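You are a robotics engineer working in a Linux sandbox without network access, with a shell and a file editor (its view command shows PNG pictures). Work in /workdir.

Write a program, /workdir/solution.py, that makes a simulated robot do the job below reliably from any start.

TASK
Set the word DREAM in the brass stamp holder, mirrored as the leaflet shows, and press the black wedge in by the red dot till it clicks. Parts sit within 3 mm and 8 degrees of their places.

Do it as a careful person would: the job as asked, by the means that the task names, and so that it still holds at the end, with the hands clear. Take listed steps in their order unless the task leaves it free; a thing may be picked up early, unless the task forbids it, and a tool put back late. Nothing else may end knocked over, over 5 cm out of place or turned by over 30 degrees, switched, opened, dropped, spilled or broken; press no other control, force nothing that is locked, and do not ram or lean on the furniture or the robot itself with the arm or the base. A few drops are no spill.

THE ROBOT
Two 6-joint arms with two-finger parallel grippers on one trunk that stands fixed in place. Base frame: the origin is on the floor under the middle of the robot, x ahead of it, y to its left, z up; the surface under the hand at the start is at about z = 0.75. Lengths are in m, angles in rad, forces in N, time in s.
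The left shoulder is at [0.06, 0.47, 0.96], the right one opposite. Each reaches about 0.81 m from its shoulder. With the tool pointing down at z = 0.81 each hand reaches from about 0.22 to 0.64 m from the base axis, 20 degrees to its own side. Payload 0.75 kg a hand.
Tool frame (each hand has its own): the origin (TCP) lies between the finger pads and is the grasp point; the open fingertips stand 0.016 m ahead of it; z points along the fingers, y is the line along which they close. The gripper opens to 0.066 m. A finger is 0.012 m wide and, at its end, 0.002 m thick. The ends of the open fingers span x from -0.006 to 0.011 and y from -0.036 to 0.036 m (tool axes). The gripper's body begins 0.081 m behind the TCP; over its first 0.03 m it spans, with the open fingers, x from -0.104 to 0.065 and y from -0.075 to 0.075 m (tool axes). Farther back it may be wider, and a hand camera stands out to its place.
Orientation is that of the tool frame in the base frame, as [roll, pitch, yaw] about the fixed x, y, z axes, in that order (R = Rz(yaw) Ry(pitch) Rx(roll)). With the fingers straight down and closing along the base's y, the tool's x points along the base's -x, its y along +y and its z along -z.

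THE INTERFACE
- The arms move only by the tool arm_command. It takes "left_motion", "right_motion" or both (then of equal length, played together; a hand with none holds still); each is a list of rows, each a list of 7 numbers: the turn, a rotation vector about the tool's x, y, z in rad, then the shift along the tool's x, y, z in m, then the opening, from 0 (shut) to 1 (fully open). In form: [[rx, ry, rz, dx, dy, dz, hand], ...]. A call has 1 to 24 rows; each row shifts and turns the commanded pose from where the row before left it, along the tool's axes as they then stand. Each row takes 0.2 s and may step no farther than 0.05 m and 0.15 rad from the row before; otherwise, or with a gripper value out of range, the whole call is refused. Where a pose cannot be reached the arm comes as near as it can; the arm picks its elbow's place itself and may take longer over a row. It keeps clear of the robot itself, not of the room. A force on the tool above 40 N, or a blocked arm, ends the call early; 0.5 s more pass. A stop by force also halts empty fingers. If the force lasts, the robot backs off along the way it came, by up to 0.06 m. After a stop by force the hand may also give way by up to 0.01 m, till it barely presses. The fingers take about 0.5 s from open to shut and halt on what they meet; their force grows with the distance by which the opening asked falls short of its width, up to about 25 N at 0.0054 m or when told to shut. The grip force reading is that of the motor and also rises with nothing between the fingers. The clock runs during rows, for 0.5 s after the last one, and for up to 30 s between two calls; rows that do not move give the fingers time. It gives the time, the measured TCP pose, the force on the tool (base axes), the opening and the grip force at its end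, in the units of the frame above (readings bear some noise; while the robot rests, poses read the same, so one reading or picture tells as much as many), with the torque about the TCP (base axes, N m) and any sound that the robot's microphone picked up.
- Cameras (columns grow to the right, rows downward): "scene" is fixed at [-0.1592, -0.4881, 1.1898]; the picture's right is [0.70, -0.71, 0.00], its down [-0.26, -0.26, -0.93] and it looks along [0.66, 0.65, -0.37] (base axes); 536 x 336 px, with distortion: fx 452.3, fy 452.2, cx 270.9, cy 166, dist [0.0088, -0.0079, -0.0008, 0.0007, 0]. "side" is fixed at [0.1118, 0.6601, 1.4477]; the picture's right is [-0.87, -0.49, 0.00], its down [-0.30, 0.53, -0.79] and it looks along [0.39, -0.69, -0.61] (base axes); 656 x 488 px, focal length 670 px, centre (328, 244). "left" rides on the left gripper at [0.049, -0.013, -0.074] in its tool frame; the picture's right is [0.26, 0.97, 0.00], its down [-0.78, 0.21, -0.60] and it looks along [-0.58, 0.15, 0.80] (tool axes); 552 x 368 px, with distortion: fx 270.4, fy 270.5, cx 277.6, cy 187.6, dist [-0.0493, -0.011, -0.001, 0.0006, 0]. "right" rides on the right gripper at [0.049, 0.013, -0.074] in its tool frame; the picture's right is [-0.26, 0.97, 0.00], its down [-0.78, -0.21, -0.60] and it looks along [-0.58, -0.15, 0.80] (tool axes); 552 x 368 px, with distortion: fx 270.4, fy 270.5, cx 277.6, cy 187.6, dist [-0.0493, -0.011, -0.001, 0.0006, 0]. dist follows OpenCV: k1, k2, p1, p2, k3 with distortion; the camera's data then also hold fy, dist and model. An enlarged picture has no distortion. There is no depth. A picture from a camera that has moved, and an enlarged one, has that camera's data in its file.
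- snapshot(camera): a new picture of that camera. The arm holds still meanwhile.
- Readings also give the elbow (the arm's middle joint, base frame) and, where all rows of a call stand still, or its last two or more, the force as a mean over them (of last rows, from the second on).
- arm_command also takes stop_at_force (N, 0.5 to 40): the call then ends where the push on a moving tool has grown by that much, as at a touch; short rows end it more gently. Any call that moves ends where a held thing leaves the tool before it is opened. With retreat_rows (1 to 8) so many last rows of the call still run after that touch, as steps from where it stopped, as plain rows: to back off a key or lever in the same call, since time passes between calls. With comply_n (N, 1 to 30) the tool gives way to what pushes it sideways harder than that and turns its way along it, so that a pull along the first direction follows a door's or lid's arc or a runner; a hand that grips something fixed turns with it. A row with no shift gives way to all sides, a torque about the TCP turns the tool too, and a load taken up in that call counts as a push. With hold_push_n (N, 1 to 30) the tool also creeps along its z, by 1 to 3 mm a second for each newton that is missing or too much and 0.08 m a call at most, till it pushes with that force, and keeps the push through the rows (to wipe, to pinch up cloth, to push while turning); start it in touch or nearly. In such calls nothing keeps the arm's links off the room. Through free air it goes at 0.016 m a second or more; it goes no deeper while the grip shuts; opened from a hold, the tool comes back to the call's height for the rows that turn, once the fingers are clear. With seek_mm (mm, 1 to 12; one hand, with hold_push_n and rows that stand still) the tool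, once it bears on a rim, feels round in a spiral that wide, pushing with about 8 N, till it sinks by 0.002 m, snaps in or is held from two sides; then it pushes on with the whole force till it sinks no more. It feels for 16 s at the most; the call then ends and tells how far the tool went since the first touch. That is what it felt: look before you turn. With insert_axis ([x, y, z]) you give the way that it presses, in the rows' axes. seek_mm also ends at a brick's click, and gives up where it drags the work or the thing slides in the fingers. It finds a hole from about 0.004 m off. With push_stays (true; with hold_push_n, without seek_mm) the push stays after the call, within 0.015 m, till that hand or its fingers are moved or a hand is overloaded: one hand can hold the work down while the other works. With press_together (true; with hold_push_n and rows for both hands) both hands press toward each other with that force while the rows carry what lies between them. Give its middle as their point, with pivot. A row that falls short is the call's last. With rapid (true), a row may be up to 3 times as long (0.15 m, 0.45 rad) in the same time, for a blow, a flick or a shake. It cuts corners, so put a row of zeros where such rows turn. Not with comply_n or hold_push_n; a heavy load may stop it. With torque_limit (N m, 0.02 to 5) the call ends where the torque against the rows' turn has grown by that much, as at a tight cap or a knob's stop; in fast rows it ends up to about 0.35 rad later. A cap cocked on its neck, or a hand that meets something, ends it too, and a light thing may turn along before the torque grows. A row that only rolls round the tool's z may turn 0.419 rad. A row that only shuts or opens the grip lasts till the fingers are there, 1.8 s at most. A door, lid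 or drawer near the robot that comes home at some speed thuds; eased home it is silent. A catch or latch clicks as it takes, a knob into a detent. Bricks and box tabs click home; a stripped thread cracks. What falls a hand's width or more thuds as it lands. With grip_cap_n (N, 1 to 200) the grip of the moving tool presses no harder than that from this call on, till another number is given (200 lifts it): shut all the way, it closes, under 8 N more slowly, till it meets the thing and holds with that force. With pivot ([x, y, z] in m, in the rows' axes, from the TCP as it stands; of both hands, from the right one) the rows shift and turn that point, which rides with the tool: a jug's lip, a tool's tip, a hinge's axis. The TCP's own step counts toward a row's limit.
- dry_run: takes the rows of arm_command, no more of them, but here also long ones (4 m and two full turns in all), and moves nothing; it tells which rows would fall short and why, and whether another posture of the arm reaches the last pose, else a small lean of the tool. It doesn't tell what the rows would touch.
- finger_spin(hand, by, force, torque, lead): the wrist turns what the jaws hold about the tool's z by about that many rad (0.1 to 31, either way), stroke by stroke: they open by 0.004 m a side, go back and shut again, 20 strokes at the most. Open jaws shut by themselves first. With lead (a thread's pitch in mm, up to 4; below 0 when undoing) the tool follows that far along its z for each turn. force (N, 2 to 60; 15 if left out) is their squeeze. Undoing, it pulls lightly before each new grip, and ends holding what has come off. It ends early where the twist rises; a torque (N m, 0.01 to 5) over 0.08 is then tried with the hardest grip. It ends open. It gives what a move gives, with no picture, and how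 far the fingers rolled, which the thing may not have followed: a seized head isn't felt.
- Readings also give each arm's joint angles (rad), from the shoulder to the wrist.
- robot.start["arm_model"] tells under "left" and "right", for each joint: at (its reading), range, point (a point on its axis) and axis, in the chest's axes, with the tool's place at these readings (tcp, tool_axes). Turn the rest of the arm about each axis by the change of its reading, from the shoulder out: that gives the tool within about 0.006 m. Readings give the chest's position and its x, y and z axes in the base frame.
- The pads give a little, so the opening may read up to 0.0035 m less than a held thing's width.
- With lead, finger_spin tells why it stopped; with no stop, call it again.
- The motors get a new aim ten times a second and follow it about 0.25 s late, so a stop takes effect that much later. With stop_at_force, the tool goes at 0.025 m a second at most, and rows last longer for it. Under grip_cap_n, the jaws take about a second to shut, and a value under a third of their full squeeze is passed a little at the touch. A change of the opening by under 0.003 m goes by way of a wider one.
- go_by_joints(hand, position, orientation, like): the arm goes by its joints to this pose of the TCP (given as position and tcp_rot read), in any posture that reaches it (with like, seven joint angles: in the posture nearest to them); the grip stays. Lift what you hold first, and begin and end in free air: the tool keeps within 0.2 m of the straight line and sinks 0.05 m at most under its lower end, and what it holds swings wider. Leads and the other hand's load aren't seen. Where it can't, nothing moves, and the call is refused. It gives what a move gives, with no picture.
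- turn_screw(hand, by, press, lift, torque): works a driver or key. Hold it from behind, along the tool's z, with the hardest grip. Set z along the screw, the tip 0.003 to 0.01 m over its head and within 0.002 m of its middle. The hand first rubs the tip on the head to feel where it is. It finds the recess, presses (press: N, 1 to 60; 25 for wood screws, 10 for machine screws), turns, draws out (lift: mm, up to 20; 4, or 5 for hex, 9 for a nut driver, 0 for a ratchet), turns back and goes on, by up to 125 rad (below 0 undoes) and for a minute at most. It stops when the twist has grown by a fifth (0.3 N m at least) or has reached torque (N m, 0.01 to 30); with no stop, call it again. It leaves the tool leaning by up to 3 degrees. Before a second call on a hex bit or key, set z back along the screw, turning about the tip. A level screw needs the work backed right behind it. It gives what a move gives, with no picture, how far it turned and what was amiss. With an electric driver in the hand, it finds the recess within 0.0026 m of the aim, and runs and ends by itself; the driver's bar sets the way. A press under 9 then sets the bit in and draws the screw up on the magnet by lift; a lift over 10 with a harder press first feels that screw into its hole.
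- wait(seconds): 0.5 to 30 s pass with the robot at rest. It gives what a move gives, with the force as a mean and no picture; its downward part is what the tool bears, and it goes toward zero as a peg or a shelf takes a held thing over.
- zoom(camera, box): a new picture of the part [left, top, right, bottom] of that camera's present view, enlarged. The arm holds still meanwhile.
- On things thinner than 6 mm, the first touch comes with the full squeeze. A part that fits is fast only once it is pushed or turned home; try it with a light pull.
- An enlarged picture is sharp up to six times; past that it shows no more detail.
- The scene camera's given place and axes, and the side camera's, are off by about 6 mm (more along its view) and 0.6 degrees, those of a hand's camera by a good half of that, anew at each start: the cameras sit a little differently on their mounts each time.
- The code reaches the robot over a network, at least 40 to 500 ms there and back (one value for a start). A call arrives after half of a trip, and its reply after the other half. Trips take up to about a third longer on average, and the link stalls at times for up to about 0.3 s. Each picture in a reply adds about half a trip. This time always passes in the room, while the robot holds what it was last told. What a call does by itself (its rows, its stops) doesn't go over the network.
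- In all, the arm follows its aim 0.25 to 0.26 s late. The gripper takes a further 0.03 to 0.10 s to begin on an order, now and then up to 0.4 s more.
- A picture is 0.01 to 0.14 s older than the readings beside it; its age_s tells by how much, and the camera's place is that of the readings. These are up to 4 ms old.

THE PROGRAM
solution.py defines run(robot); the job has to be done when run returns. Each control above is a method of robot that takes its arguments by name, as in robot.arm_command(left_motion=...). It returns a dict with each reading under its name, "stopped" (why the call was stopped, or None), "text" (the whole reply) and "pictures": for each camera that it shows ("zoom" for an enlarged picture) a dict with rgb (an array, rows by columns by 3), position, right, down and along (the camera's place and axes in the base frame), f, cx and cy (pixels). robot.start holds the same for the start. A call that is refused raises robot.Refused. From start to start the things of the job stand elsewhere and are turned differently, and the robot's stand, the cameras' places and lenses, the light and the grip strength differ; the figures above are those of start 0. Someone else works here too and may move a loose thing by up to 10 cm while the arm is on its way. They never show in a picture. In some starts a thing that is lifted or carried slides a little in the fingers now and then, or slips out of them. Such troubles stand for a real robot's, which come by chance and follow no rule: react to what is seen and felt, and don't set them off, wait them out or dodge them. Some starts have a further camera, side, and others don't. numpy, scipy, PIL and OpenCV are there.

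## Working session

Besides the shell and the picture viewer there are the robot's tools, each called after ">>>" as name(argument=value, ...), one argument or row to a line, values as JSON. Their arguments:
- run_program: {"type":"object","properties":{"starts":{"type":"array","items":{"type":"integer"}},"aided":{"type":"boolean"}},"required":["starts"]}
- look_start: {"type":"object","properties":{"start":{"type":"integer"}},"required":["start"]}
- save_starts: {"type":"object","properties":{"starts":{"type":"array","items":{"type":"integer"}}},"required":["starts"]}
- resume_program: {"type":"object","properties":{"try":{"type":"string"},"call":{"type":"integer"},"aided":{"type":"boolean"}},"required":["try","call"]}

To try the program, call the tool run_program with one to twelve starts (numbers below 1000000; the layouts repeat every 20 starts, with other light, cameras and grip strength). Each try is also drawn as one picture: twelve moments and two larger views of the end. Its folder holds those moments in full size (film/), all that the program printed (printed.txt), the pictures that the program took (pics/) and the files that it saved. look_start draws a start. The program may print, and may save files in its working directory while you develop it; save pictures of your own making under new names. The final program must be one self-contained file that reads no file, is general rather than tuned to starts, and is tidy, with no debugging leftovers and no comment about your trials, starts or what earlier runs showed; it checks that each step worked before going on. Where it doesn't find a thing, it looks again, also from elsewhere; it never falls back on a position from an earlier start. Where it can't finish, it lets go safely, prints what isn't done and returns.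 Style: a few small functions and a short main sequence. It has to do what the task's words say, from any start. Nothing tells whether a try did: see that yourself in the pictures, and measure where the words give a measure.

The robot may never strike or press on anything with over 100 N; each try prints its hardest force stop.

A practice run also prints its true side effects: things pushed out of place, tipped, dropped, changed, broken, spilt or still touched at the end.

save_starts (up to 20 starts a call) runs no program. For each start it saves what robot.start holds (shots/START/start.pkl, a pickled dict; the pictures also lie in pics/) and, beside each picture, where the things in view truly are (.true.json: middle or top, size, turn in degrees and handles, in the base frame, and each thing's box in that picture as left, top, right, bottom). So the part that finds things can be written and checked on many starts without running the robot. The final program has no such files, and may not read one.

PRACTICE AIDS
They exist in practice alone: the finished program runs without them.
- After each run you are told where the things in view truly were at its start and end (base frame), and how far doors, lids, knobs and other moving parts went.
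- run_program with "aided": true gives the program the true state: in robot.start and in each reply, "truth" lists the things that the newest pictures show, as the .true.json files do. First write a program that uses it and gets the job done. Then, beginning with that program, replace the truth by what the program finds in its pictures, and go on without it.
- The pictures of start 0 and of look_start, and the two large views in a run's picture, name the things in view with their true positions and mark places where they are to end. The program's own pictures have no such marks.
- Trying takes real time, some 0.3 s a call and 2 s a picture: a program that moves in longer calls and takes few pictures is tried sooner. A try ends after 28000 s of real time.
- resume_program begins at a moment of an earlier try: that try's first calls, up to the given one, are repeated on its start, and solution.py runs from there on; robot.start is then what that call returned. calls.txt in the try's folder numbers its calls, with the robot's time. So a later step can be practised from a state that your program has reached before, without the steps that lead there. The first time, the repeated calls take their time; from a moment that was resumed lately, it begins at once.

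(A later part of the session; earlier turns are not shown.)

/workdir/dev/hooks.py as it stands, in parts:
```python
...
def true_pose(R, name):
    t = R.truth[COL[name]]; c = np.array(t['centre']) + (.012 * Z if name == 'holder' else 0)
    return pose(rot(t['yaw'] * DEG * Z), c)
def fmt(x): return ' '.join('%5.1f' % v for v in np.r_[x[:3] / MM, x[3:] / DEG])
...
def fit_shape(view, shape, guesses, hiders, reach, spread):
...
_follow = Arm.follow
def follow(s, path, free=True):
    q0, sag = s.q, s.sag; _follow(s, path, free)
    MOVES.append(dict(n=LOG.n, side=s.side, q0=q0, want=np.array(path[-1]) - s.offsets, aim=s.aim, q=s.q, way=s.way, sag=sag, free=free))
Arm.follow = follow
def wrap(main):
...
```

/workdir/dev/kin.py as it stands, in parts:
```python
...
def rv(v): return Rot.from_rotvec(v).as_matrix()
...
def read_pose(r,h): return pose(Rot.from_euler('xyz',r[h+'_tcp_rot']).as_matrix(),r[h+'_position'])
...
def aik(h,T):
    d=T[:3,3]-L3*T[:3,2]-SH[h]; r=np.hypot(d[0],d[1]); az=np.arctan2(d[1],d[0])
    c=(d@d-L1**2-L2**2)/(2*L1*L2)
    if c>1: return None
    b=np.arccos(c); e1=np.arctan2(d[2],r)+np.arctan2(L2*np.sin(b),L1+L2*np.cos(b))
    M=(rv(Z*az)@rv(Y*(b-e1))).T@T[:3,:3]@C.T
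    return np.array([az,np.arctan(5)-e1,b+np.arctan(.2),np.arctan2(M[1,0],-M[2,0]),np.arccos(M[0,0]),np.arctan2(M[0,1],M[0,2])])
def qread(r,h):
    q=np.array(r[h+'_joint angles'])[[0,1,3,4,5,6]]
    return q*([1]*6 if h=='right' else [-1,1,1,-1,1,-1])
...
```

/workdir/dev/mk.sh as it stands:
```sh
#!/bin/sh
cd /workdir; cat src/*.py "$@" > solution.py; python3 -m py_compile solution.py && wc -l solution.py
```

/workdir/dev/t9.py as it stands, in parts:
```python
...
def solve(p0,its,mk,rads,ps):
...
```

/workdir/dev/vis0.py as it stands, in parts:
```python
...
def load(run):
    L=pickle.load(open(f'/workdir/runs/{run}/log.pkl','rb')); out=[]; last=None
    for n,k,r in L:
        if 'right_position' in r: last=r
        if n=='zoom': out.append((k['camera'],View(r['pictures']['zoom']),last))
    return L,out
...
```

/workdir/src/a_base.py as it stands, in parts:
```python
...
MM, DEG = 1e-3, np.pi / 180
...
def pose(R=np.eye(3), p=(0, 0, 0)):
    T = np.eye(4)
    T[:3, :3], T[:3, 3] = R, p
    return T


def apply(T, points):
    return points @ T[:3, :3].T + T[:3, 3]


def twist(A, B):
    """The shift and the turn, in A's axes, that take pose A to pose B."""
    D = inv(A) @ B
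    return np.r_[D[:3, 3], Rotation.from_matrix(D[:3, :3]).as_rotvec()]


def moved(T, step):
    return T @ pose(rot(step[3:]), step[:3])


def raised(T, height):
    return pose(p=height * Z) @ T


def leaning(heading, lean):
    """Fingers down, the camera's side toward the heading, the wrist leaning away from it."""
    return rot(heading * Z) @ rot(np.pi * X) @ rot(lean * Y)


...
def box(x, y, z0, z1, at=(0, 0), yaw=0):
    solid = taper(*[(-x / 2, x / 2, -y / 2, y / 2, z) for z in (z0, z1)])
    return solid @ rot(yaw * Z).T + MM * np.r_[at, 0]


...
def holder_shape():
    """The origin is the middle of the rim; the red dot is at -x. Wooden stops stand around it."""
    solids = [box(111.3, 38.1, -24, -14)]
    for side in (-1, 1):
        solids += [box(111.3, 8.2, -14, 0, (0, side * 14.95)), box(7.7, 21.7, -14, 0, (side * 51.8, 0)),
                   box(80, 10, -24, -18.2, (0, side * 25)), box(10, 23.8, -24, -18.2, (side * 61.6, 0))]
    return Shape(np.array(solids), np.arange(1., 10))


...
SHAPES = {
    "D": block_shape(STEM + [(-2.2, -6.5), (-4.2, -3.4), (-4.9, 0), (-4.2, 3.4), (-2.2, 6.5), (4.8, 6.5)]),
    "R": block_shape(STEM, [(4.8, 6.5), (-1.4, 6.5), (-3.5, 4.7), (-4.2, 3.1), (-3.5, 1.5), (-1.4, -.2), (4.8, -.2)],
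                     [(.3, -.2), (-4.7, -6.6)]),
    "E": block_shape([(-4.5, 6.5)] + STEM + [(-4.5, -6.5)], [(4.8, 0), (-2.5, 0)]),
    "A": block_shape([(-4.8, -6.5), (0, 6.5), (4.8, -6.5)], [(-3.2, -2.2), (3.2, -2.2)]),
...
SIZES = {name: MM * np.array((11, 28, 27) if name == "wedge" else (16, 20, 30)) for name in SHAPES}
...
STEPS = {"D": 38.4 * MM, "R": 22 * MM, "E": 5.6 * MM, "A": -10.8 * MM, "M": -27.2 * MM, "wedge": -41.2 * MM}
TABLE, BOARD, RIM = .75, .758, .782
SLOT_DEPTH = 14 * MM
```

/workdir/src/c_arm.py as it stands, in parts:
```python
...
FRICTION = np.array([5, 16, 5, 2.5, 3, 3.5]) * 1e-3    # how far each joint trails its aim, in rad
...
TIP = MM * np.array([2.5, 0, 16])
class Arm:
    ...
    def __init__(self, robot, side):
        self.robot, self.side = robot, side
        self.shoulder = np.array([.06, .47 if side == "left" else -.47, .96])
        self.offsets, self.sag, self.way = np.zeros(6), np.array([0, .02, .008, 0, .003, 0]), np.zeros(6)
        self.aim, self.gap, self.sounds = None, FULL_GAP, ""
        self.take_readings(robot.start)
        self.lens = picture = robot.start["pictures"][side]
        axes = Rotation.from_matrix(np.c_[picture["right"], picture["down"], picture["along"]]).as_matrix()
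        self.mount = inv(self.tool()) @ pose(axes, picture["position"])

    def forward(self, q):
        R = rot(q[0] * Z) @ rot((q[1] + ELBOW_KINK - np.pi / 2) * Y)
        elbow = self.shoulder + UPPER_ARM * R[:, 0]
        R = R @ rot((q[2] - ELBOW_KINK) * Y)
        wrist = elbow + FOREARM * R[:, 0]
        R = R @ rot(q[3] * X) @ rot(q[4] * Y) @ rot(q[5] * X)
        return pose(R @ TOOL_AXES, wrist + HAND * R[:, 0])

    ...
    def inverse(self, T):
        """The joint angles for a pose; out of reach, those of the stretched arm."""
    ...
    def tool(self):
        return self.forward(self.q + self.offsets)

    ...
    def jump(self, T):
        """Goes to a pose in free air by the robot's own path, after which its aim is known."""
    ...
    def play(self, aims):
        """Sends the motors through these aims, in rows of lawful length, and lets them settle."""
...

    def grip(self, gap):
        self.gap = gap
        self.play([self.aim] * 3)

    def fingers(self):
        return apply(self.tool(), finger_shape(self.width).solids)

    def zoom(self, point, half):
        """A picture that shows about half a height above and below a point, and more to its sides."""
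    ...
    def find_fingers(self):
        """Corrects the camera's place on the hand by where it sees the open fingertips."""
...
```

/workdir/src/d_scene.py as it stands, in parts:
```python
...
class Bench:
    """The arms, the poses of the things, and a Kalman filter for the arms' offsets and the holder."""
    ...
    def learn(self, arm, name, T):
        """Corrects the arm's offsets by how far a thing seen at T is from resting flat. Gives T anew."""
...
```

View /workdir/view/a.png

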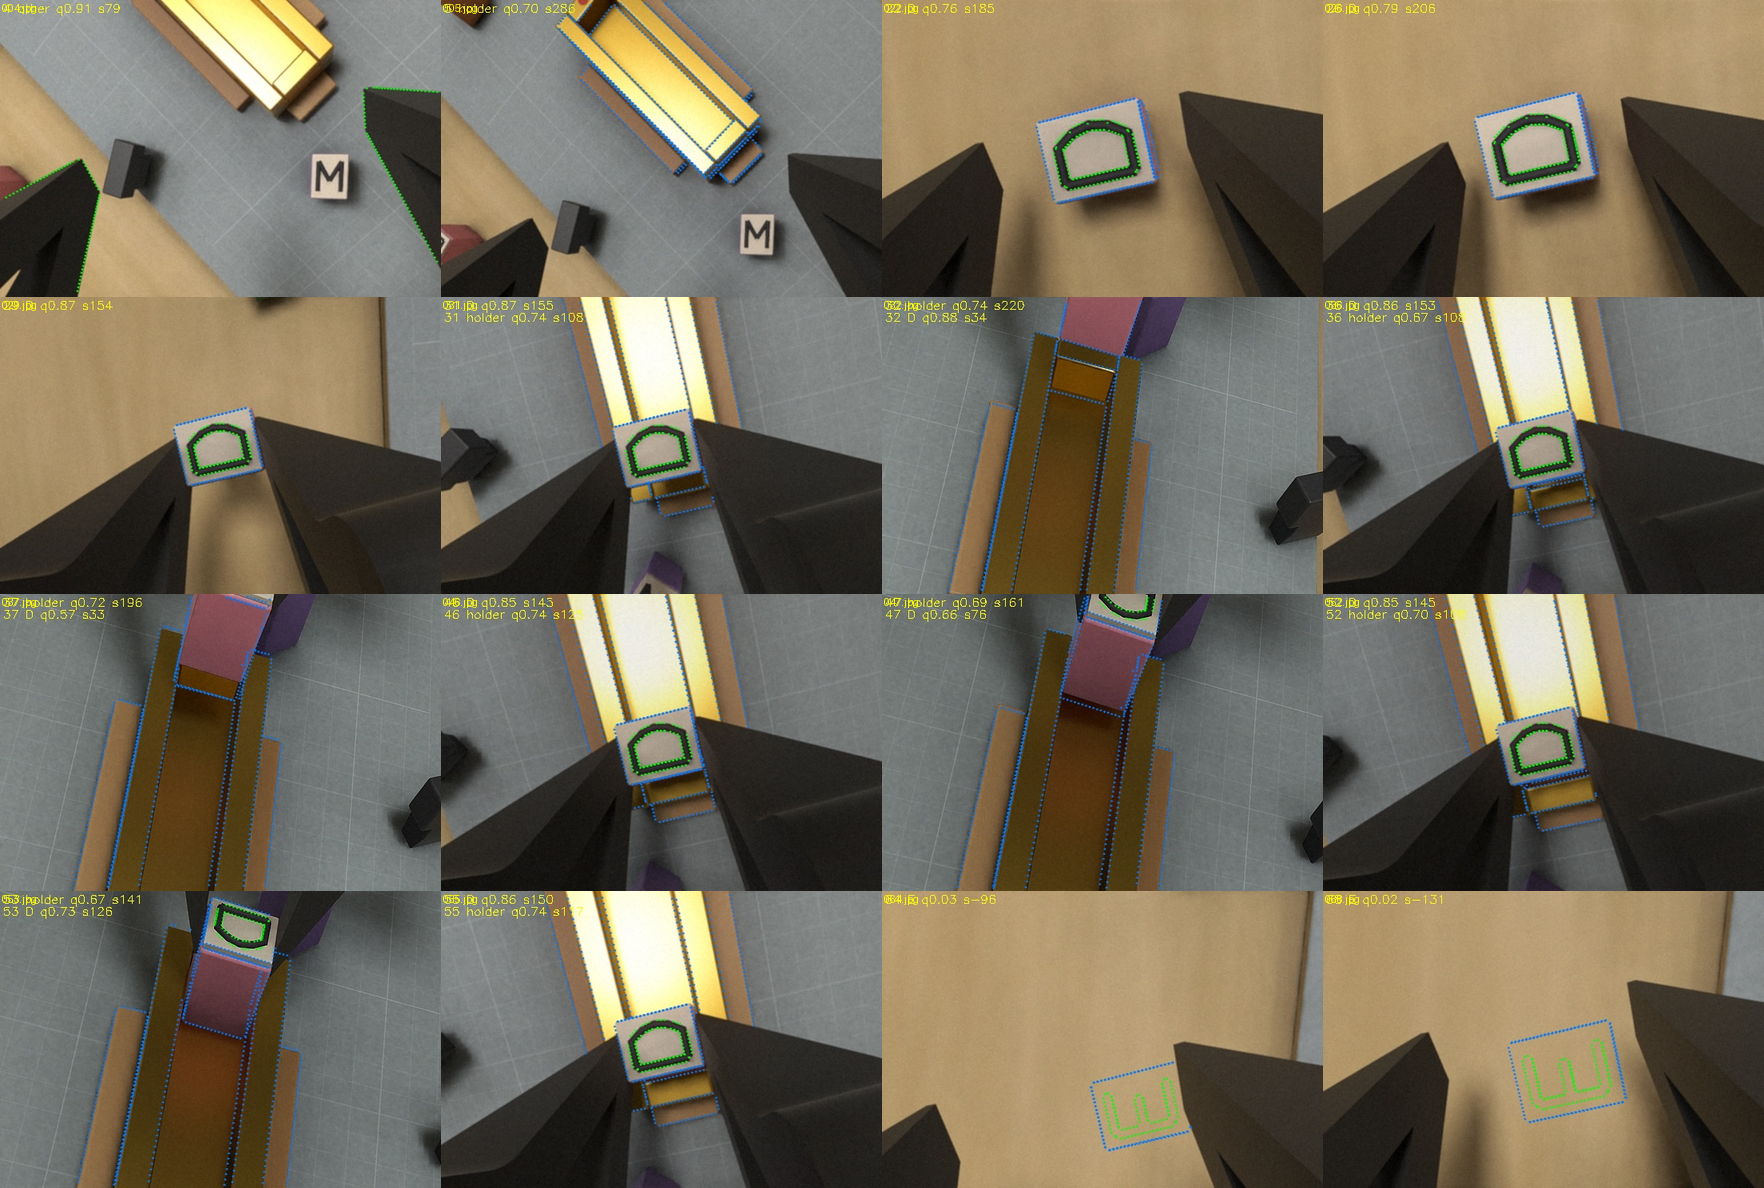

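```bash
cd /workdir/dev; cat > t16.py <<'E'
import pickle,sys,numpy as np
np.set_printoptions(suppress=True,linewidth=200)
d=pickle.load(open(f'../runs/{sys.argv[1]}/log.pkl','rb'))
f=lambda v:' '.join('%5.0f'%x for x in v)
for m in d['moves'][:int(sys.argv[2])]:
    if m['side']=='right': print('%3d'%m['n'],int(m['free']),f((m['want']-m['q0'])*1e3),'| err',f((m['q']-m['want'])*1e3),'| lag',f((m['aim']-m['q'])*1e3),'|',''.join('+' if w>0 else '-' for w in m['way']))
E
python3 t16.py 007_start0 45
```

```text
  3 1   410   760  -569   370  -786  2250 | err     3    43    22    -7     2     7 | lag     2    -7   -19     9    -2    -3 | ++-+-+
  6 1  -127   276  -397   220   356  -748 | err    -4     4    -3     6     4    -2 | lag    -5   -11   -16     4    -0    -8 | -+-++-
  8 1   -29  -652   903   -44  -167   -66 | err     3   -17    -6     3    -6    -8 | lag    -8   -25     0    -4    -1     1 | --+---
 17 1   370   496  -563   -54   -19   256 | err     4    16     8    -6    -2     4 | lag    -1    -9   -18     2     1     4 | ++---+
 19 1    30   127   -91     8   -68     4 | err    -6     3    -4     8     9     2 | lag     5   -12   -14    -0    -7     2 | ++-+-+
 20 1     6    -3     4    -8    -9    -2 | err     2    -3    -5    -9    -5     1 | lag     3   -40     1     3    -3    -6 | +-+---
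 21 1    -2     3     5     9     5    -1 | err    -2     5    -1     6     4    -4 | lag    -5   -14     2     2    -1    -2 | -++++-
 23 1    -3    16    30    67   -61   -81 | err     1    -4     2    -5    -5     4 | lag    -6   -10     0     6    -2    -6 | -+++--
 24 1    -1     4    -2     5     5    -4 | err     1    -2     2    -4     4     2 | lag    -7    -8   -11    10     0    -8 | -+-++-
 25 1    -1     2    -2     4    -4    -2 | err    -2     2    -2     2     4    -1 | lag    -5   -10   -10     8    -9    -7 | -+-+--
 28 1     0   -78    -7   -65    69    82 | err    -1    -9     7     4     2    -9 | lag    -4   -33   -16    -1    -6     9 | ----++
 30 1  -272   176  -416  -166   281    74 | err    -5     4    11     4    -8    -2 | lag     0    -5   -27    -5     2    10 | -+--++
 33 1    16    18    -9   -40   -17    14 | err     7    -1    -5    -8    -7     8 | lag     4    -4   -23     3     3     2 | ++---+
 34 1    -7     1     5     8     7    -8 | err    -3     6    -5     6    12    -3 | lag    -4   -11    -7     2    -3    -2 | -++++-
 35 1     3    -6     5    -6   -12     3 | err     3    -7     4    -4    -9     3 | lag     3   -35   -12     1     0     3 | +-+--+
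 38 1     3     5    18    -6   -23    -0 | err     0     6   -10    -3     6     3 | lag     3    -9    -1     4    -6    -1 | +++--+
 39 1    -0    -6    10     3    -6    -3 | err     1    -2     4     3    -6    -5 | lag     2   -40    -6     7     1    -3 | +-++--
 40 1    -1     2    -4    -3     6     5 | err    -3     4    -0    -4    10     7 | lag    -5   -11   -15     6    -3    -2 | -+--++
 43 1     3    -9    12    10   -23   -16 | err     0     0    -8     5    -1    -5 | lag     5   -43     2     6    -8    -4 | +-++--
 44 1    -0    -0     8    -5     1     5 | err     1    -2     0     6     1    -6 | lag     4   -41     2    -5    -4     9 | +-+-++
 45 1    -1     2    -0    -6    -1     6 | err     0     4     1   -11     0    12 | lag    -6   -13     2     5   -10    -4 | -++--+
 48 0     0     3     8    14   -17   -18 | err    -1     0    -1     8    -3    -2 | lag    -5   -13     3     2    -7    -8 | -+++--
 51 0    -9    32   -42    11    43     1 | err     0    -5    13     2    -6    -9 | lag    -6    -8   -21     9     2    -2 | -+-++-
 54 0     4   -22    50   -10   -56    -9 | err     2    -6     6     4    -5    -5 | lag     2   -39    -4     2    -4    -5 | +-+---
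 57 0   -10    31   -40    10    37     8 | err     3    -8     7     0    -1     1 | lag    -9    -5   -15    10    -3    -4 | -+-+++
 61 1     0   -73   -36   -32    99    54 | err    -3    -3     7     7     2   -16 | lag    -3   -42   -16    -2    -6    12 | ----++
 63 1   283    56   -65    82    20   -17 | err     7    -7    19    -1   -13     4 | lag    -0    -3   -35     4     7     1 | ++-++-
 65 1   -11   106   -51    26   -42   -56 | err    -3    10   -22    -5     6     9 | lag    -7   -13   -13     9    -5    -8 | -+-+--
 66 1     3   -10    22     5    -6    -9 | err    -2    -5     1     7     1    -7 | lag     5   -39    -4     2    -7    -1 | +-++--
 67 1     2     5    -1    -7    -1     7 | err    -2    -2     8     4    -8   -10 | lag     7    -5   -22    -7     2    16 | ++---+
 69 1   -12    26    -1    10   -12   -25 | err    -0     2    -3    -2     1     8 | lag    -3    -7   -19    -0     1     1 | -+-+--
 70 1     0    -2     3     2    -1    -8 | err    -1    -1     2     0    -3     3 | lag    -2   -38   -11    -1     3    -2 | --++--
 71 1     1     1    -2    -0     3    -3 | err     2     4     0     4     4    -7 | lag     6   -10   -22    -4     6     5 | ++-++-
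 74 1    -0   -66   -11   -25    66    45 | err     1    -2    -7    -4     3     3 | lag     5   -41   -15    -6     2     9 | +---++
 76 1  -228    32  -108   -50    33   109 | err    -3    -7    21    -7    -7    -1 | lag    -1    -2   -36     1     9    10 | -+--++
 79 1     7    20     6    10   -29   -13 | err     3     1    -9     3     2     8 | lag     5    -3   -17     4     1    -5 | ++++--
 80 1    -3    -1     9    -3    -2    -8 | err    -0     1    -2    -2     6    -3 | lag    -4   -36   -15     1    -5    -2 | --+---
 81 1     0    -1     2     2    -6     3 | err    -1     1    -4    -2     0     5 | lag    -3   -38   -11     9    -5    -0 | --++-+
 84 1     1   -12    38    -5   -27    -9 | err    -1    -1     1     6    -7    -9 | lag    -3   -36   -12    -3     2     2 | --+---
 85 1     1     1    -1    -6     7     9 | err     1    -2     4    -1     2     1 | lag     7    -2   -27    -1     6     8 | ++--++
 86 1    -1     2    -4     1    -2    -1 | err     1     6    -7    -3     1     3 | lag    -5    -8   -20     7    -1    -2 | -+-+--
 89 1     4    -4     0    -5     1    -6 | err     1    -4    -2    -3    10     2 | lag     4   -36   -18     5    -5    -4 | +---+-
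 90 1    -1     4     2     3   -10    -2 | err    -2     1     4    11   -12    -9 | lag    -3    -5   -11    -1     1     4 | -+++--
```

```bash
cd /workdir; sed -i 's/np.array(\[0, .02, .008, 0, .003, 0\])/np.array([0, -.024, -.014, 0, -.002, 0])/' src/c_arm.py; cat > dev/exp6.py <<'E'
def main(R):
    B=Bench(R); L,A=B.left,B.right
    L.jump(pose(leaning(np.pi,0),[.3,.4,1.0])); A.jump(pose(leaning(np.pi/2,.55),[.5,-.04,.86]))
    f=lambda v:' '.join('%5.1f'%x for x in v); out=[]
    def go(tag,aims):
        A.play(aims); out.append(f'{tag} {f((A.aim-a0)*1e3)} | {f((A.q-q0)*1e3)}')
    a0=A.aim.copy(); q0=A.q.copy(); E=np.eye(6)*1e-3
    for i in range(3): go('zero',[A.aim]*3)
    for i in range(6): go('tiny',[A.aim+E[5]*.3*(-1)**i])
    for i in range(4): go('loop',[a0+E[4]*20,a0+E[4]*10,a0])
    for i in range(4): go('loop0',[a0+E[0]*20,a0+E[0]*10,a0])
    for j in (5,2):
        for i in range(10): go(f'ramp{j}',[A.aim+E[j]*3])
    for i in range(6): go('slow',list(np.linspace(A.aim,A.aim+E[3]*6,13)[1:]))
    print('\n'.join(out))
run=wrap(main)
E
dev/mk.sh dev/hooks.py dev/exp6.py
```

```text
540 solution.py
```

>>> run_program(
  starts=[0],
  aided=true,
)

```text
start 0: the program ran to its end; ended at 69 s after 45 calls; force stops 0; side effects: none; picture: runs/008_start0/film.png
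truly, at the start (base frame, m): pink letter block middle [0.344, 0.025, 0.765], turned -82.0 degrees; yellow letter block middle [0.545, 0.279, 0.765], turned 24.0 degrees; green letter block middle [0.363, 0.096, 0.765], turned -74.0 degrees; blue letter block middle [0.349, -0.106, 0.765], turned -71.0 degrees; purple letter block middle [0.484, -0.105, 0.773], turned -45.0 degrees; locking wedge middle [0.415, -0.032, 0.771], turned -61.0 degrees; orange letter block middle [0.46, 0.115, 0.773], turned -90.0 degrees; red letter block middle [0.545, -0.195, 0.773], turned -90.0 degrees; brass stamp holder middle [0.505, -0.01, 0.77], turned -90.0 degrees; lettering board middle [0.505, -0.01, 0.757], turned -90.0 degrees; teal letter block middle [0.545, 0.175, 0.773], turned 90.0 degrees
truly, at the end (base frame, m): pink letter block middle [0.344, 0.025, 0.765], turned -82.0 degrees; yellow letter block middle [0.545, 0.279, 0.765], turned 24.0 degrees; green letter block middle [0.363, 0.096, 0.765], turned -74.0 degrees; blue letter block middle [0.349, -0.106, 0.765], turned -71.0 degrees; purple letter block middle [0.484, -0.105, 0.773], turned -45.0 degrees; locking wedge middle [0.415, -0.032, 0.771], turned -61.0 degrees; brass stamp holder middle [0.505, -0.01, 0.77], turned -90.0 degrees; lettering board middle [0.505, -0.01, 0.757], turned -90.0 degrees; red letter block middle [0.545, -0.195, 0.773], turned -90.0 degrees; orange letter block middle [0.46, 0.115, 0.773], turned -90.0 degrees; teal letter block middle [0.545, 0.175, 0.773], turned 90.0 degrees; stamp leaflet middle [0.753, 0.039, 0.883], turned -87.0 degrees
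 -0.7   9.5
loop   0.0   0.0   0.0   0.0   0.0   0.0 |   0.1   2.2   2.2   5.0 -14.3   9.2
loop0   0.0   0.0   0.0   0.0   0.0   0.0 |   4.1   3.9  -0.8   3.7  -4.6   9.5
loop0   0.0   0.0   0.0   0.0   0.0   0.0 |   5.2   3.4  -0.9   5.6  -5.4   6.3
loop0   0.0   0.0   0.0   0.0   0.0   0.0 |   3.8   3.8  -0.9   6.5  -4.1   6.2
loop0   0.0   0.0   0.0   0.0   0.0   0.0 |   2.8   4.5  -6.3   7.6  -2.5   3.3
ramp5   0.0   0.0   0.0   0.0   0.0   3.0 |   2.7   3.7  -4.8   8.3  -4.8   3.4
ramp5   0.0   0.0   0.0   0.0   0.0   6.0 |   2.5   3.1  -3.9   6.7 -10.6   9.9
ramp5   0.0   0.0   0.0   0.0   0.0   9.0 |   2.0   4.0  -5.1   7.5  -8.8  10.1
ramp5   0.0   0.0   0.0   0.0   0.0  12.0 |   2.6   4.9  -6.5   1.2  -7.3  20.1
ramp5   0.0   0.0   0.0   0.0   0.0  15.0 |   2.4   4.8  -5.9   1.4  -7.6  19.7
ramp5   0.0   0.0   0.0   0.0   0.0  18.0 |   2.5   4.5  -5.1   1.6  -8.1  19.5
ramp5   0.0   0.0   0.0   0.0   0.0  21.0 |   1.8   4.5  -4.1   4.0  -7.4  23.9
ramp5   0.0   0.0   0.0   0.0   0.0  24.0 |   2.5   5.1  -6.3  -0.3  -5.6  30.0
ramp5   0.0   0.0   0.0   0.0   0.0  27.0 |   2.4   5.5  -6.7  -0.1  -5.2  32.4
ramp5   0.0   0.0   0.0   0.0   0.0  30.0 |   2.1   6.3  -8.1   0.1  -3.9  34.9
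ramp2   0.0   0.0   3.0   0.0   0.0  30.0 |   2.5   5.8  -5.1  -0.1 -12.8  36.0
ramp2   0.0   0.0   6.0   0.0   0.0  30.0 |   2.1   5.6  -2.3   3.4 -10.3  37.7
ramp2   0.0   0.0   9.0   0.0   0.0  30.0 |   2.2   5.9   1.9   3.7  -4.5  36.6
ramp2   0.0   0.0  12.0   0.0   0.0  30.0 |   1.9   6.0   5.9   4.6  -8.9  35.9
ramp2   0.0   0.0  15.0   0.0   0.0  30.0 |   1.9   4.2  14.3   4.6 -13.7  33.1
ramp2   0.0   0.0  18.0   0.0   0.0  30.0 |   2.4   4.3  15.9  -0.8  -9.5  43.7
ramp2   0.0   0.0  21.0   0.0   0.0  30.0 |   2.2   2.7  25.2   1.9 -16.1  38.8
ramp2   0.0   0.0  24.0   0.0   0.0  30.0 |   2.0   4.0  22.7   1.4 -10.5  39.5
ramp2   0.0   0.0  27.0   0.0   0.0  30.0 |   2.7   4.2  29.0   1.2 -15.6  37.5
ramp2   0.0   0.0  30.0   0.0   0.0  30.0 |   2.5   3.1  31.8   3.0 -17.5  37.3
slow   0.0   0.0  30.0   6.0   0.0  30.0 |   1.2   4.4  29.2   8.4 -12.9  36.3
slow   0.0   0.0  30.0  12.0   0.0  30.0 |   1.5   5.0  28.5   8.1  -9.2  42.8
slow   0.0   0.0  30.0  18.0   0.0  30.0 |   1.6   4.4  25.5  10.5  -5.0  49.0
slow   0.0   0.0  30.0  24.0   0.0  30.0 |   1.7   5.0  19.4  22.1  -2.3  46.2
slow   0.0   0.0  30.0  30.0   0.0  30.0 |   1.2   6.1  17.4  22.4  -1.1  52.0
slow   0.0   0.0  30.0  36.0   0.0  30.0 |   1.3   7.7   9.7  26.6   3.2  54.7
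calls 45 cpu 1
```

```bash
cd /workdir; head -14 runs/008_start0/printed.txt
```

```text
zero   0.0   0.0   0.0   0.0   0.0   0.0 |   0.2   0.0  -0.3   0.3  -6.2   9.5
zero   0.0   0.0   0.0   0.0   0.0   0.0 |   0.1   0.3  -1.0   0.2  -5.9   9.6
zero   0.0   0.0   0.0   0.0   0.0   0.0 |  -0.4   0.4  -0.3   3.1  -6.6   6.5
tiny   0.0   0.0   0.0   0.0   0.0   0.3 |  -0.5   1.6  -2.6   3.2  -4.7   8.5
tiny   0.0   0.0   0.0   0.0   0.0   0.0 |  -0.1   0.7  -1.3   2.2  -7.2   9.2
tiny   0.0   0.0   0.0   0.0   0.0   0.3 |  -0.0   1.3  -2.4   2.1  -6.7   9.6
tiny   0.0   0.0   0.0   0.0   0.0   0.0 |  -0.1   1.6  -3.0   2.0  -6.4   9.7
tiny   0.0   0.0   0.0   0.0   0.0   0.3 |  -0.2   2.5  -4.9   2.2  -4.5   8.2
tiny   0.0   0.0   0.0   0.0   0.0   0.0 |   0.2   2.7  -5.1   1.6  -5.7  10.6
loop   0.0   0.0   0.0   0.0   0.0   0.0 |  -0.1   2.6  -5.2  -1.2  -0.6  12.8
loop   0.0   0.0   0.0   0.0   0.0   0.0 |   0.2   2.5  -5.1  -1.3  -0.8  13.0
loop   0.0   0.0   0.0   0.0   0.0   0.0 |   0.0   1.8  -2.1   3.1  -0.7   9.5
loop   0.0   0.0   0.0   0.0   0.0   0.0 |   0.1   2.2   2.2   5.0 -14.3   9.2
loop0   0.0   0.0   0.0   0.0   0.0   0.0 |   4.1   3.9  -0.8   3.7  -4.6   9.5
```

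```bash
cd /workdir/dev; tail -3 ../runs/008_start0/calls.txt | cut -c1-300; cat > t17.py <<'E'
from kin import *
np.set_printoptions(suppress=True,linewidth=200)
d=pickle.load(open('../runs/008_start0/log.pkl','rb'))['log']
n,k,r=d[1]; T=pose(Rot.from_euler('xyz',k['orientation']).as_matrix(),k['position']); print(aik('right',T).round(3))
q0=qread(r,'right'); u0=aik('right',T)
for n,k,r in d[2:]:
    for row in k['right_motion']: T=T@pose(rv(row[:3]),row[3:6])
    P=read_pose(r,'right'); print(r['time_s'],((P[:3,3]-T[:3,3])*1e3).round(1),(Rot.from_matrix(P[:3,:3]@T[:3,:3].T).as_rotvec()*1e3).round(0),((qread(r,'right')-aik('right',T))*1e3).round(0),r['right_contact_force'],r['right_moment'])
E
python3 t17.py | awk 'NR<16 || NR>30'
```

```text
43 62.4 s arm_command
44 65.7 s arm_command
45 69.0 s arm_command
[0.637 0.8   1.035 0.528 0.986 1.975]
5.1 [ -4.   -3.6 -12.8] [-20.  19.   3.] [-0. 13. 16. -3.  0. -5.] [-3.3, -2.7, -0.8] [-0.03, -0.02, 0.07]
6.6 [ -3.9  -3.6 -12.8] [-20.  19.   3.] [-0. 13. 14. -3.  0. -5.] [-2.4, -1.3, 0.1] [-0.01, 0.01, 0.03]
8.2 [ -3.9  -3.5 -12.8] [-18.  19.   4.] [-0. 13. 14. -3.  0. -5.] [-2.4, -1.7, 0.0] [-0.06, -0.02, 0.05]
9.3 [ -3.8  -3.4 -12.8] [-18.  20.   3.] [-0. 13. 14. -3.  0. -3.] [-5.0, -2.9, -0.5] [-0.02, -0.04, 0.01]
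10.4 [ -3.7  -3.3 -12.7] [-18.  19.   2.] [-0. 13. 14. -3.  0. -3.] [-3.6, -2.7, 0.0] [-0.02, 0.0, 0.02]
11.5 [ -3.6  -3.2 -12.7] [-18.  19.   2.] [-0. 13. 12. -3.  0. -3.] [-3.8, -2.8, -1.0] [-0.01, -0.06, 0.04]
12.6 [ -3.5  -3.2 -12.7] [-18.  19.   2.] [-0. 13. 12. -3.  0. -3.] [-3.4, -2.5, -0.3] [-0.02, -0.03, 0.04]
13.7 [ -3.5  -3.1 -12.6] [-18.  19.   4.] [-0. 15. 12. -3.  0. -3.] [-2.7, -2.5, 0.5] [0.02, -0.06, 0.02]
14.8 [ -3.4  -2.9 -12.7] [-18.  19.   2.] [-0. 15. 10. -3.  0. -3.] [-1.6, -1.8, -0.4] [0.02, -0.01, 0.03]
16.3 [ -4.   -3.7 -13. ] [-22.  22.   3.] [-0. 15. 10. -6.  4. -1.] [-2.6, -2.5, -0.4] [-0.03, -0.02, 0.04]
17.9 [ -4.1  -3.6 -13. ] [-22.  22.   3.] [-0. 15. 10. -6.  5.  1.] [-0.9, -1.0, 0.9] [-0.03, 0.03, 0.01]
19.4 [ -4.9  -3.5 -13.3] [-20.  25.   5.] [-0. 15. 10. -3.  7. -3.] [-3.7, -3.0, 1.0] [0.02, -0.04, 0.02]
20.9 [ -3.5  -3.  -14.3] [-16.  19.  -2.] [-0. 15. 16. -1. -7. -3.] [0.7, 1.2, -0.1] [-0.05, 0.03, 0.03]
22.4 [ -6.4  -1.7 -14.8] [-20.  25.   7.] [ 4. 15. 16. -1.  2. -3.] [-3.5, -2.6, 0.7] [0.0, -0.04, -0.03]
41.4 [ -4.5  -1.8 -13.8] [-18.  20.   7.] [ 2. 17. 10. -1.  0. -5.] [-1.0, -0.5, -0.5] [0.02, -0.02, 0.01]
42.5 [ -3.9  -1.7 -14. ] [-16.  17.   5.] [ 2. 17. 11. -3. -3. -5.] [2.2, 1.8, 1.9] [-0.01, 0.06, 0.05]
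43.6 [ -4.   -2.1 -14.5] [-16.  15.   5.] [ 2. 17. 13. -3. -7. -7.] [2.1, 2.5, 0.1] [-0.02, 0.03, 0.03]
44.7 [ -4.3  -2.7 -14.6] [-21.  20.   0.] [ 2. 17. 13. -6. -3.  2.] [0.6, -0.3, 0.5] [-0.04, -0.04, 0.0]
45.8 [ -4.4  -2.9 -15.4] [-20.  17.   0.] [ 2. 17. 16. -4. -7. -1.] [3.3, 1.7, 0.1] [-0.08, 0.04, 0.01]
46.9 [ -4.3  -2.7 -14.5] [-20.  19.   3.] [ 2. 17. 13. -4. -5. -1.] [-1.5, 0.9, 0.3] [0.0, -0.04, -0.01]
48.0 [ -4.4  -2.6 -15.6] [-20.  16.   3.] [ 2. 17. 17. -3. -9. -5.] [2.5, 1.8, 1.6] [-0.05, 0.04, 0.03]
49.1 [ -4.   -2.2 -14.6] [-17.  15.   1.] [ 2. 17. 14. -3. -7. -5.] [0.6, 0.1, 1.0] [0.03, -0.03, -0.02]
52.4 [ -3.8  -2.8 -14.7] [-18.  16.   3.] [ 2. 17. 14. -3. -7. -5.] [1.9, 1.0, -0.4] [-0.05, -0.05, 0.01]
55.8 [ -4.1  -3.7 -15.5] [-25.  19.   1.] [ 2. 17. 14. -9. -3. -0.] [-3.6, -2.9, -0.3] [-0.02, -0.06, -0.01]
59.1 [ -4.   -3.9 -14.6] [-27.  21.  -1.] [  2.  17.  10. -12.   2.   7.] [-2.8, -2.5, 1.0] [0.03, -0.08, 0.0]
62.4 [ -3.6  -2.3 -12.5] [-20.  20.   2.] [ 2. 19.  3. -6.  5.  4.] [-2.5, -1.3, 0.2] [-0.04, 0.05, 0.01]
65.7 [ -2.9  -3.1 -13. ] [-25.  20.  -1.] [  2.  19.   3. -13.   5.  11.] [-3.2, -2.1, 0.5] [0.02, 0.01, 0.04]
69.0 [ -2.2  -2.5 -11.6] [-24.  19.  -1.] [  2.  20.  -6. -14.   9.  14.] [-1.7, -1.5, 0.1] [-0.04, -0.03, 0.04]
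```

```bash
cd /workdir
python3 - <<'E'
import re
p='/workdir/src/c_arm.py'; s=open(p).read()
a=s.index('    def follow('); b=s.index('    def grip(')
s=s[:a]+'''    def follow(self, path):
        """Follows true joint angles, aiming ahead of sag and friction."""
        aims, last = [], self.q
        for q in np.array(path) - self.offsets:
            self.way = np.where(abs(q - last) > 1e-3, np.sign(q - last), self.way)
            aims.append(q + self.sag + FRICTION * self.way)
            last = q
        self.play(aims)
        self.sag += .5 * (q - self.q)

    def move(self, *poses):
        """Moves in straight lines through the poses, to within a few mm."""
        path, start = [], self.tool()
        for T in poses:
            whole = twist(start, T)
            count = int(max(norm(whole[:3]) / .012, norm(whole[3:]) / .1)) + 1
            path += [self.inverse(moved(start, whole * (k + 1) / count)) for k in range(count)]
            start = T
        self.follow(path)

    def jacobian(self, point):
        """How a point of the tool shifts and the tool turns, in the tool's axes, with each joint."""
        q = self.q + self.offsets
        at = lambda q: self.forward(q) @ pose(p=point)
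        return np.array([twist(at(q), at(q + 1e-5 * unit)) for unit in np.eye(6)]).T / 1e-5

    def nudge(self, T, point=TIP):
        """A small move that brings a point of the tool to where pose T has it, sparing the big joints."""
        weights = np.r_[1, 1, 1, .04, .04, .04]
        J = self.jacobian(point) * weights[:, None]
        miss = twist(self.tool() @ pose(p=point), T @ pose(p=point)) * weights
        step = np.linalg.solve(J.T @ J + np.diag(np.r_[.1, .04, .08, .004, .004, .004] ** 2), J.T @ miss)
        way = np.where(abs(step) > .15 * FRICTION, np.sign(step), self.way)
        start, self.way = self.aim + FRICTION * (way - self.way), way
        self.play(np.linspace(start, start + step, int(norm(miss) / (3 * MM)) + 2)[1:])

    def settle(self, T, point=TIP, within=.8 * MM, tries=4):
        """Corrects until the readings show a point of the tool where pose T has it."""
        for _ in range(tries):
            if norm(apply(self.tool(), point) - apply(T, point)) > within:
                self.nudge(T, point)

'''+s[b:]
open(p,'w').write(s)
p='/workdir/src/a_base.py'; s=open(p).read()
s=s.replace('box(111.3, 38.1, -24, -14)','box(111.3, 38.1, -24, -12)').replace('8.2, -14, 0','8.2, -12, 0').replace('21.7, -14, 0','21.7, -12, 0').replace('SLOT_DEPTH = 14','SLOT_DEPTH = 12')
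open(p,'w').write(s)
p='/workdir/dev/hooks.py'; s=open(p).read()
s=s.replace('def follow(s, path, free=True):','def follow(s, path):').replace('_follow(s, path, free)','_follow(s, path)').replace('free=free','free=1')
open(p,'w').write(s)
E
cat > dev/expc.py <<'E'
LOOSE=np.r_[[8*MM]*3,[3.5*DEG]*3]; TIGHT=np.r_[[3*MM]*3,[1*DEG]*3]
def travel(A,T):
    q=A.inverse(T); A.follow(np.linspace(A.q+A.offsets,q,8)[1:])
def looking(A,heading,lean,point,at):
    R=leaning(heading*DEG,lean*DEG); return pose(R,point-R@(np.array(at)*MM))
def setup(R):
    B=Bench(R); L,A=B.left,B.right
    H=true_pose(R,'holder'); B.state[12:]=[*H[:2,3],-np.pi/2]; B.poses['holder']=H
    L.jump(pose(leaning(np.pi,0),[.3,.4,1.0])); A.jump(pose(leaning(np.pi,0),[.3,-.4,1.0]))
    for i,(hd,ln,at) in enumerate([(60,35,(-10,0,150)),(20,30,(-10,0,150)),(90,38,(0,0,100))]):
        travel(A,looking(A,hd,ln,H[:3,3],at))
        if i==0: A.find_fingers()
        H=B.poses['holder']; v=A.zoom(H[:3,3],.065); f=fit_shape(v,SHAPES['holder'],[H],A.fingers(),.025,LOOSE); B.learn(A,'holder',f.T)
    return B
def pick(R,B,A,name,lean,at,T=None):
    G=pose(leaning(np.pi,lean*DEG),MM*np.array(at))@pose(p=-TIP); A.gap=SIZES[name][1]+.014
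    for _ in range(3):
        R.snapshot(camera='side'); T=true_pose(R,name)
        travel(A,raised(T@G@pose(p=[0,0,-.04]),.03))
        v=A.zoom(T[:3,3],.035); f=fit_shape(v,SHAPES[name],[T],A.fingers(),.02,TIGHT*2)
        if f.quality>.5: break
    T=B.learn(A,name,f.T); A.move(raised(T@G,.015))
    for h in (.015,0):
        A.settle(raised(T@G,h)); v=A.zoom(T[:3,3],.03); f=fit_shape(v,SHAPES[name],[T],A.fingers(),.006,TIGHT); T=f.T
    print('pick',name,'q%.2f'%f.quality,fmt(twist(T@G,A.tool())))
    A.grip(0); held=inv(A.tool())@T; A.move(raised(A.tool(),.05)); print('width',A.width)
    return held
def rel(R,B,A,name,held,tag,placed=()):
    T=A.tool()@held; v=A.zoom(T[:3,3],.04); f=fit_shape(v,SHAPES[name],[T],A.fingers(),.004,np.r_[[2*MM]*3,[2*DEG]*3]); held=inv(A.tool())@f.T
    H=B.poses['holder']; hid=[s for n in placed for s in apply(H@pose(p=[STEPS[n],0,.003]),SHAPES[n].solids[:2])]
    h=fit_shape(v,SHAPES['holder'],[H],[*A.fingers(),*apply(f.T,SHAPES[name].solids[:2]),*hid],.006,TIGHT)
    print(tag,R.n,'q%.2f %.2f'%(f.quality,h.quality),fmt(twist(pose(p=[STEPS[name],0,0]),inv(h.T)@f.T@pose(p=[0,0,-SIZES[name][2]/2]))),'| F',A.reply['right_contact_force'])
    return held,h.T
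E
cat > dev/exp7.py <<'E'
def main(R):
    B=setup(R); A=B.right; name='D'
    held=pick(R,B,A,name,38,(-1.5,0,7)); H=B.poses['holder']
    goal=lambda dx,dy,z:H@pose(p=[STEPS[name]+dx*MM,dy*MM,SIZES[name][2]/2+z*MM])@inv(held)
    foot=lambda:apply(held,-SIZES[name][2]/2*Z)
    where=lambda:((apply(inv(H)@A.tool(),foot())-[STEPS[name],0,0])/MM).round(1)
    A.move(raised(A.tool(),.01),goal(-8,0,20)); held,H=rel(R,B,A,name,held,'hi')
    A.settle(goal(-8,0,5),foot()); held,H=rel(R,B,A,name,held,'lo')
    for dy in (0,1,-1,2,-2,1.5,-1.5,.5,-.5,3,-3):
        A.nudge(goal(-8,dy,10),foot()); o=[where()]
        for z in (5,3): A.nudge(goal(-8,dy,z),foot()); o.append(where())
        A.nudge(goal(-8,dy,-5),foot()); print(dy,*o,'->',where(),A.reply['right_contact_force'])
    A.nudge(goal(-3,0,10),foot()); A.settle(goal(-3,0,4),foot()); held,H=rel(R,B,A,name,held,'lo')
    for dx,z in((-3,-5),(0,-8),(0,-13)): A.nudge(goal(dx,0,z),foot()); held,H=rel(R,B,A,name,held,str(z))
    A.grip(.03); A.move(raised(A.tool(),.05))
    name='wedge'; held=pick(R,B,A,name,38,(0,0,7)); H=B.poses['holder']
    A.move(raised(A.tool(),.01),goal(2,0,20)); held,H=rel(R,B,A,name,held,'hi','D')
    for z in (5,3): A.settle(goal(1,0,z),foot()); held,H=rel(R,B,A,name,held,'lo','D')
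    for dx,z in((1,-5),(0,-9),(0,-13)): A.nudge(goal(dx,0,z),foot()); held,H=rel(R,B,A,name,held,str(z),'D')
    K=np.array([43,265,227,10.4,37,10.4]); a0=A.aim; J=A.jacobian(foot())[:3]
    for F in (4,8,12,16,20,25):
        A.play([a0+J.T@(A.tool()[:3,:3].T@(-F*Z))/K]*2); print(F,where(),A.reply['right_contact_force'],A.width)
    print(A.reply['text'][-300:])
    A.play([a0]*2); held,H=rel(R,B,A,name,held,'end','D'); A.grip(.04); A.move(raised(A.tool(),.05))
run=wrap(main)
E
dev/mk.sh dev/hooks.py dev/expc.py dev/exp7.py
```

```text
596 solution.py
```

>>> run_program(
  starts=[0],
  aided=true,
)

```text
start 0: the program ran to its end; ended at 203 s after 139 calls; force stops 0; side effects: none; picture: runs/009_start0/film.png
truly, at the start (base frame, m): pink letter block middle [0.344, 0.025, 0.765], turned -82.0 degrees; yellow letter block middle [0.545, 0.279, 0.765], turned 24.0 degrees; green letter block middle [0.363, 0.096, 0.765], turned -74.0 degrees; blue letter block middle [0.349, -0.106, 0.765], turned -71.0 degrees; purple letter block middle [0.484, -0.105, 0.773], turned -45.0 degrees; locking wedge middle [0.415, -0.032, 0.771], turned -61.0 degrees; orange letter block middle [0.46, 0.115, 0.773], turned -90.0 degrees; red letter block middle [0.545, -0.195, 0.773], turned -90.0 degrees; brass stamp holder middle [0.505, -0.01, 0.77], turned -90.0 degrees; lettering board middle [0.505, -0.01, 0.757], turned -90.0 degrees; teal letter block middle [0.545, 0.175, 0.773], turned 90.0 degrees
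truly, at the end (base frame, m): pink letter block middle [0.506, -0.046, 0.785], turned -90.0 degrees; yellow letter block middle [0.545, 0.279, 0.765], turned 24.0 degrees; green letter block middle [0.363, 0.096, 0.765], turned -74.0 degrees; blue letter block middle [0.349, -0.106, 0.765], turned -71.0 degrees; purple letter block middle [0.484, -0.105, 0.773], turned -45.0 degrees; locking wedge middle [0.428, -0.02, 0.771], turned -68.0 degrees; brass stamp holder middle [0.505, -0.009, 0.77], turned -90.0 degrees; lettering board middle [0.505, -0.01, 0.757], turned -90.0 degrees; orange letter block middle [0.46, 0.115, 0.773], turned -90.0 degrees; teal letter block middle [0.545, 0.175, 0.773], turned 90.0 degrees; red letter block middle [0.545, -0.195, 0.773], turned -90.0 degrees; stamp leaflet middle [0.753, 0.039, 0.883], turned -87.0 degrees
 -2.0, 0.8]
0 [-8.5 -0.2 15. ] [-9.3 -0.7  4. ] [-7.8 -0.5  2.1] -> [-8.3  1.  -2.8] [-5.3, -3.2, 2.2]
1 [-7.3  1.   9.5] [-8.1  2.4  5.6] [-7.8  0.1  2.7] -> [-11.5   0.7  -3.1] [0.0, -1.1, 2.3]
-1 [-5.2  1.2 11.7] [-5.7 -4.  -0.2] [-9.3 -1.1  5. ] -> [-7.8 -0.8 -6. ] [0.1, -1.1, 0.8]
2 [-7.1  1.9 10.8] [-9.   2.7  6.7] [-8.   0.8  2.1] -> [-9.9  0.1 -3.8] [-2.9, -2.2, 4.0]
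-2 [-5.3 -0.3  8.3] [-7.1 -1.8  2.7] [-8.4 -1.6  2.5] -> [-9.6 -1.5 -2.9] [0.8, -0.4, 1.8]
1.5 [-8.3  2.5 13.7] [-6.1  0.4  1. ] [-7.5  0.4  0.6] -> [-9.6  2.6 -1.4] [-1.3, -0.5, 1.3]
-1.5 [-8.5 -1.8 10.1] [-6.6 -2.4  3.3] [-7.4 -1.7  2.6] -> [-7.7 -0.9 -5.4] [0.7, -0.5, 1.3]
0.5 [-7.8  1.3 12.8] [-7.4 -0.5  1.9] [-8.4  0.2  2.9] -> [-8.6  0.4 -3.3] [-3.2, -0.8, 3.1]
-0.5 [-6.3 -1.5  8. ] [-9.5  0.3  6.1] [-8.1 -0.2  3.8] -> [-7.1 -0.2 -4.7] [1.1, 1.0, 1.8]
3 [-6.2  1.9  8.4] [-10.2   3.8   4.6] [-8.7  1.3  2.7] -> [-8.3  2.5 -1.8] [-5.2, -3.3, 4.1]
-3 [-6.2 -1.4  8.7] [-9.3 -2.4  4. ] [-7.9 -4.5  2.2] -> [-8.9 -2.1 -1.7] [0.5, 0.8, 2.3]
lo 81 q0.79 0.69  -4.2  -1.2   9.9   0.6  -1.1   1.0 | F [2.7, 1.1, -2.2]
-5 83 q0.79 0.66  -2.2  -0.4  -8.5  -1.5   0.9   0.3 | F [-2.0, -2.9, 1.2]
-8 85 q0.79 0.65  -2.2  -0.4  -7.1  -0.2  -1.1   0.7 | F [3.2, 2.7, -2.5]
-13 87 q0.78 0.63  -1.8  -0.2 -12.7  -0.1  -1.2   0.5 | F [-1.2, 0.6, 1.1]
pick wedge q0.44   1.2   2.2  -6.1  -0.7  -1.2  -0.3
width 0.0
hi 113 q0.56 0.78   1.8  -2.2  16.8  -0.3  -0.5   0.3 | F [-3.9, -3.2, 0.8]
lo 118 q0.62 0.81  -0.4  -2.4   6.8  -0.4   0.4   0.5 | F [1.2, 1.3, -1.9]
lo 123 q0.53 0.73   4.7  -2.4   1.2  -0.1  -0.5   0.3 | F [-3.3, -3.0, 0.4]
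-5 125 q0.00 0.75   3.5   7.0  -1.2  -0.5   0.4  -0.5 | F [-2.1, -2.0, 0.7]
-9 127 q0.00 0.69   1.1  -2.7 -12.5   0.2   0.3   0.3 | F [-4.7, -2.5, 0.2]
-13 129 q0.00 0.76   1.7   1.5 -11.3   0.5   0.6  -0.4 | F [-2.7, -2.2, 1.0]
4 [  6.9   1.8 -17.7] [1.1, 0.1, 1.5] 0.0
8 [ 15.1  -1.1 -32.6] [-3.0, -3.5, 1.3] 0.0
12 [ 15.8  -0.8 -33.2] [-1.6, -2.5, 5.2] 0.0
16 [ 16.   -0.3 -33.1] [1.5, 0.5, 10.6] 0.0
20 [ 16.5   0.  -33.1] [0.8, 0.1, 14.9] 0.0
25 [ 16.9   0.2 -33.1] [3.6, -0.4, 20.1] 0.0
_grasp_force: 18.2
right_joint angles: [0.75, 1.087, 0.0, 0.806, 0.387, 0.876, 2.011]
right_elbow: [0.2751, -0.2699, 1.0469]
right joints allow a turn about the tool's z of: [1.047, -5.061]
chest position: [-0.0002, 0.0002, 0.96]
chest axes: [[1.0, 0.0, 0.0002], [0.0, 1.0, 0.0], [-0.0002, 0.0, 1.0]]
end 137 q0.00 0.79  -6.0  -8.7 -23.1  -0.3   1.0   0.1 | F [-2.7, -1.4, -0.5]
calls 139 cpu 6
```

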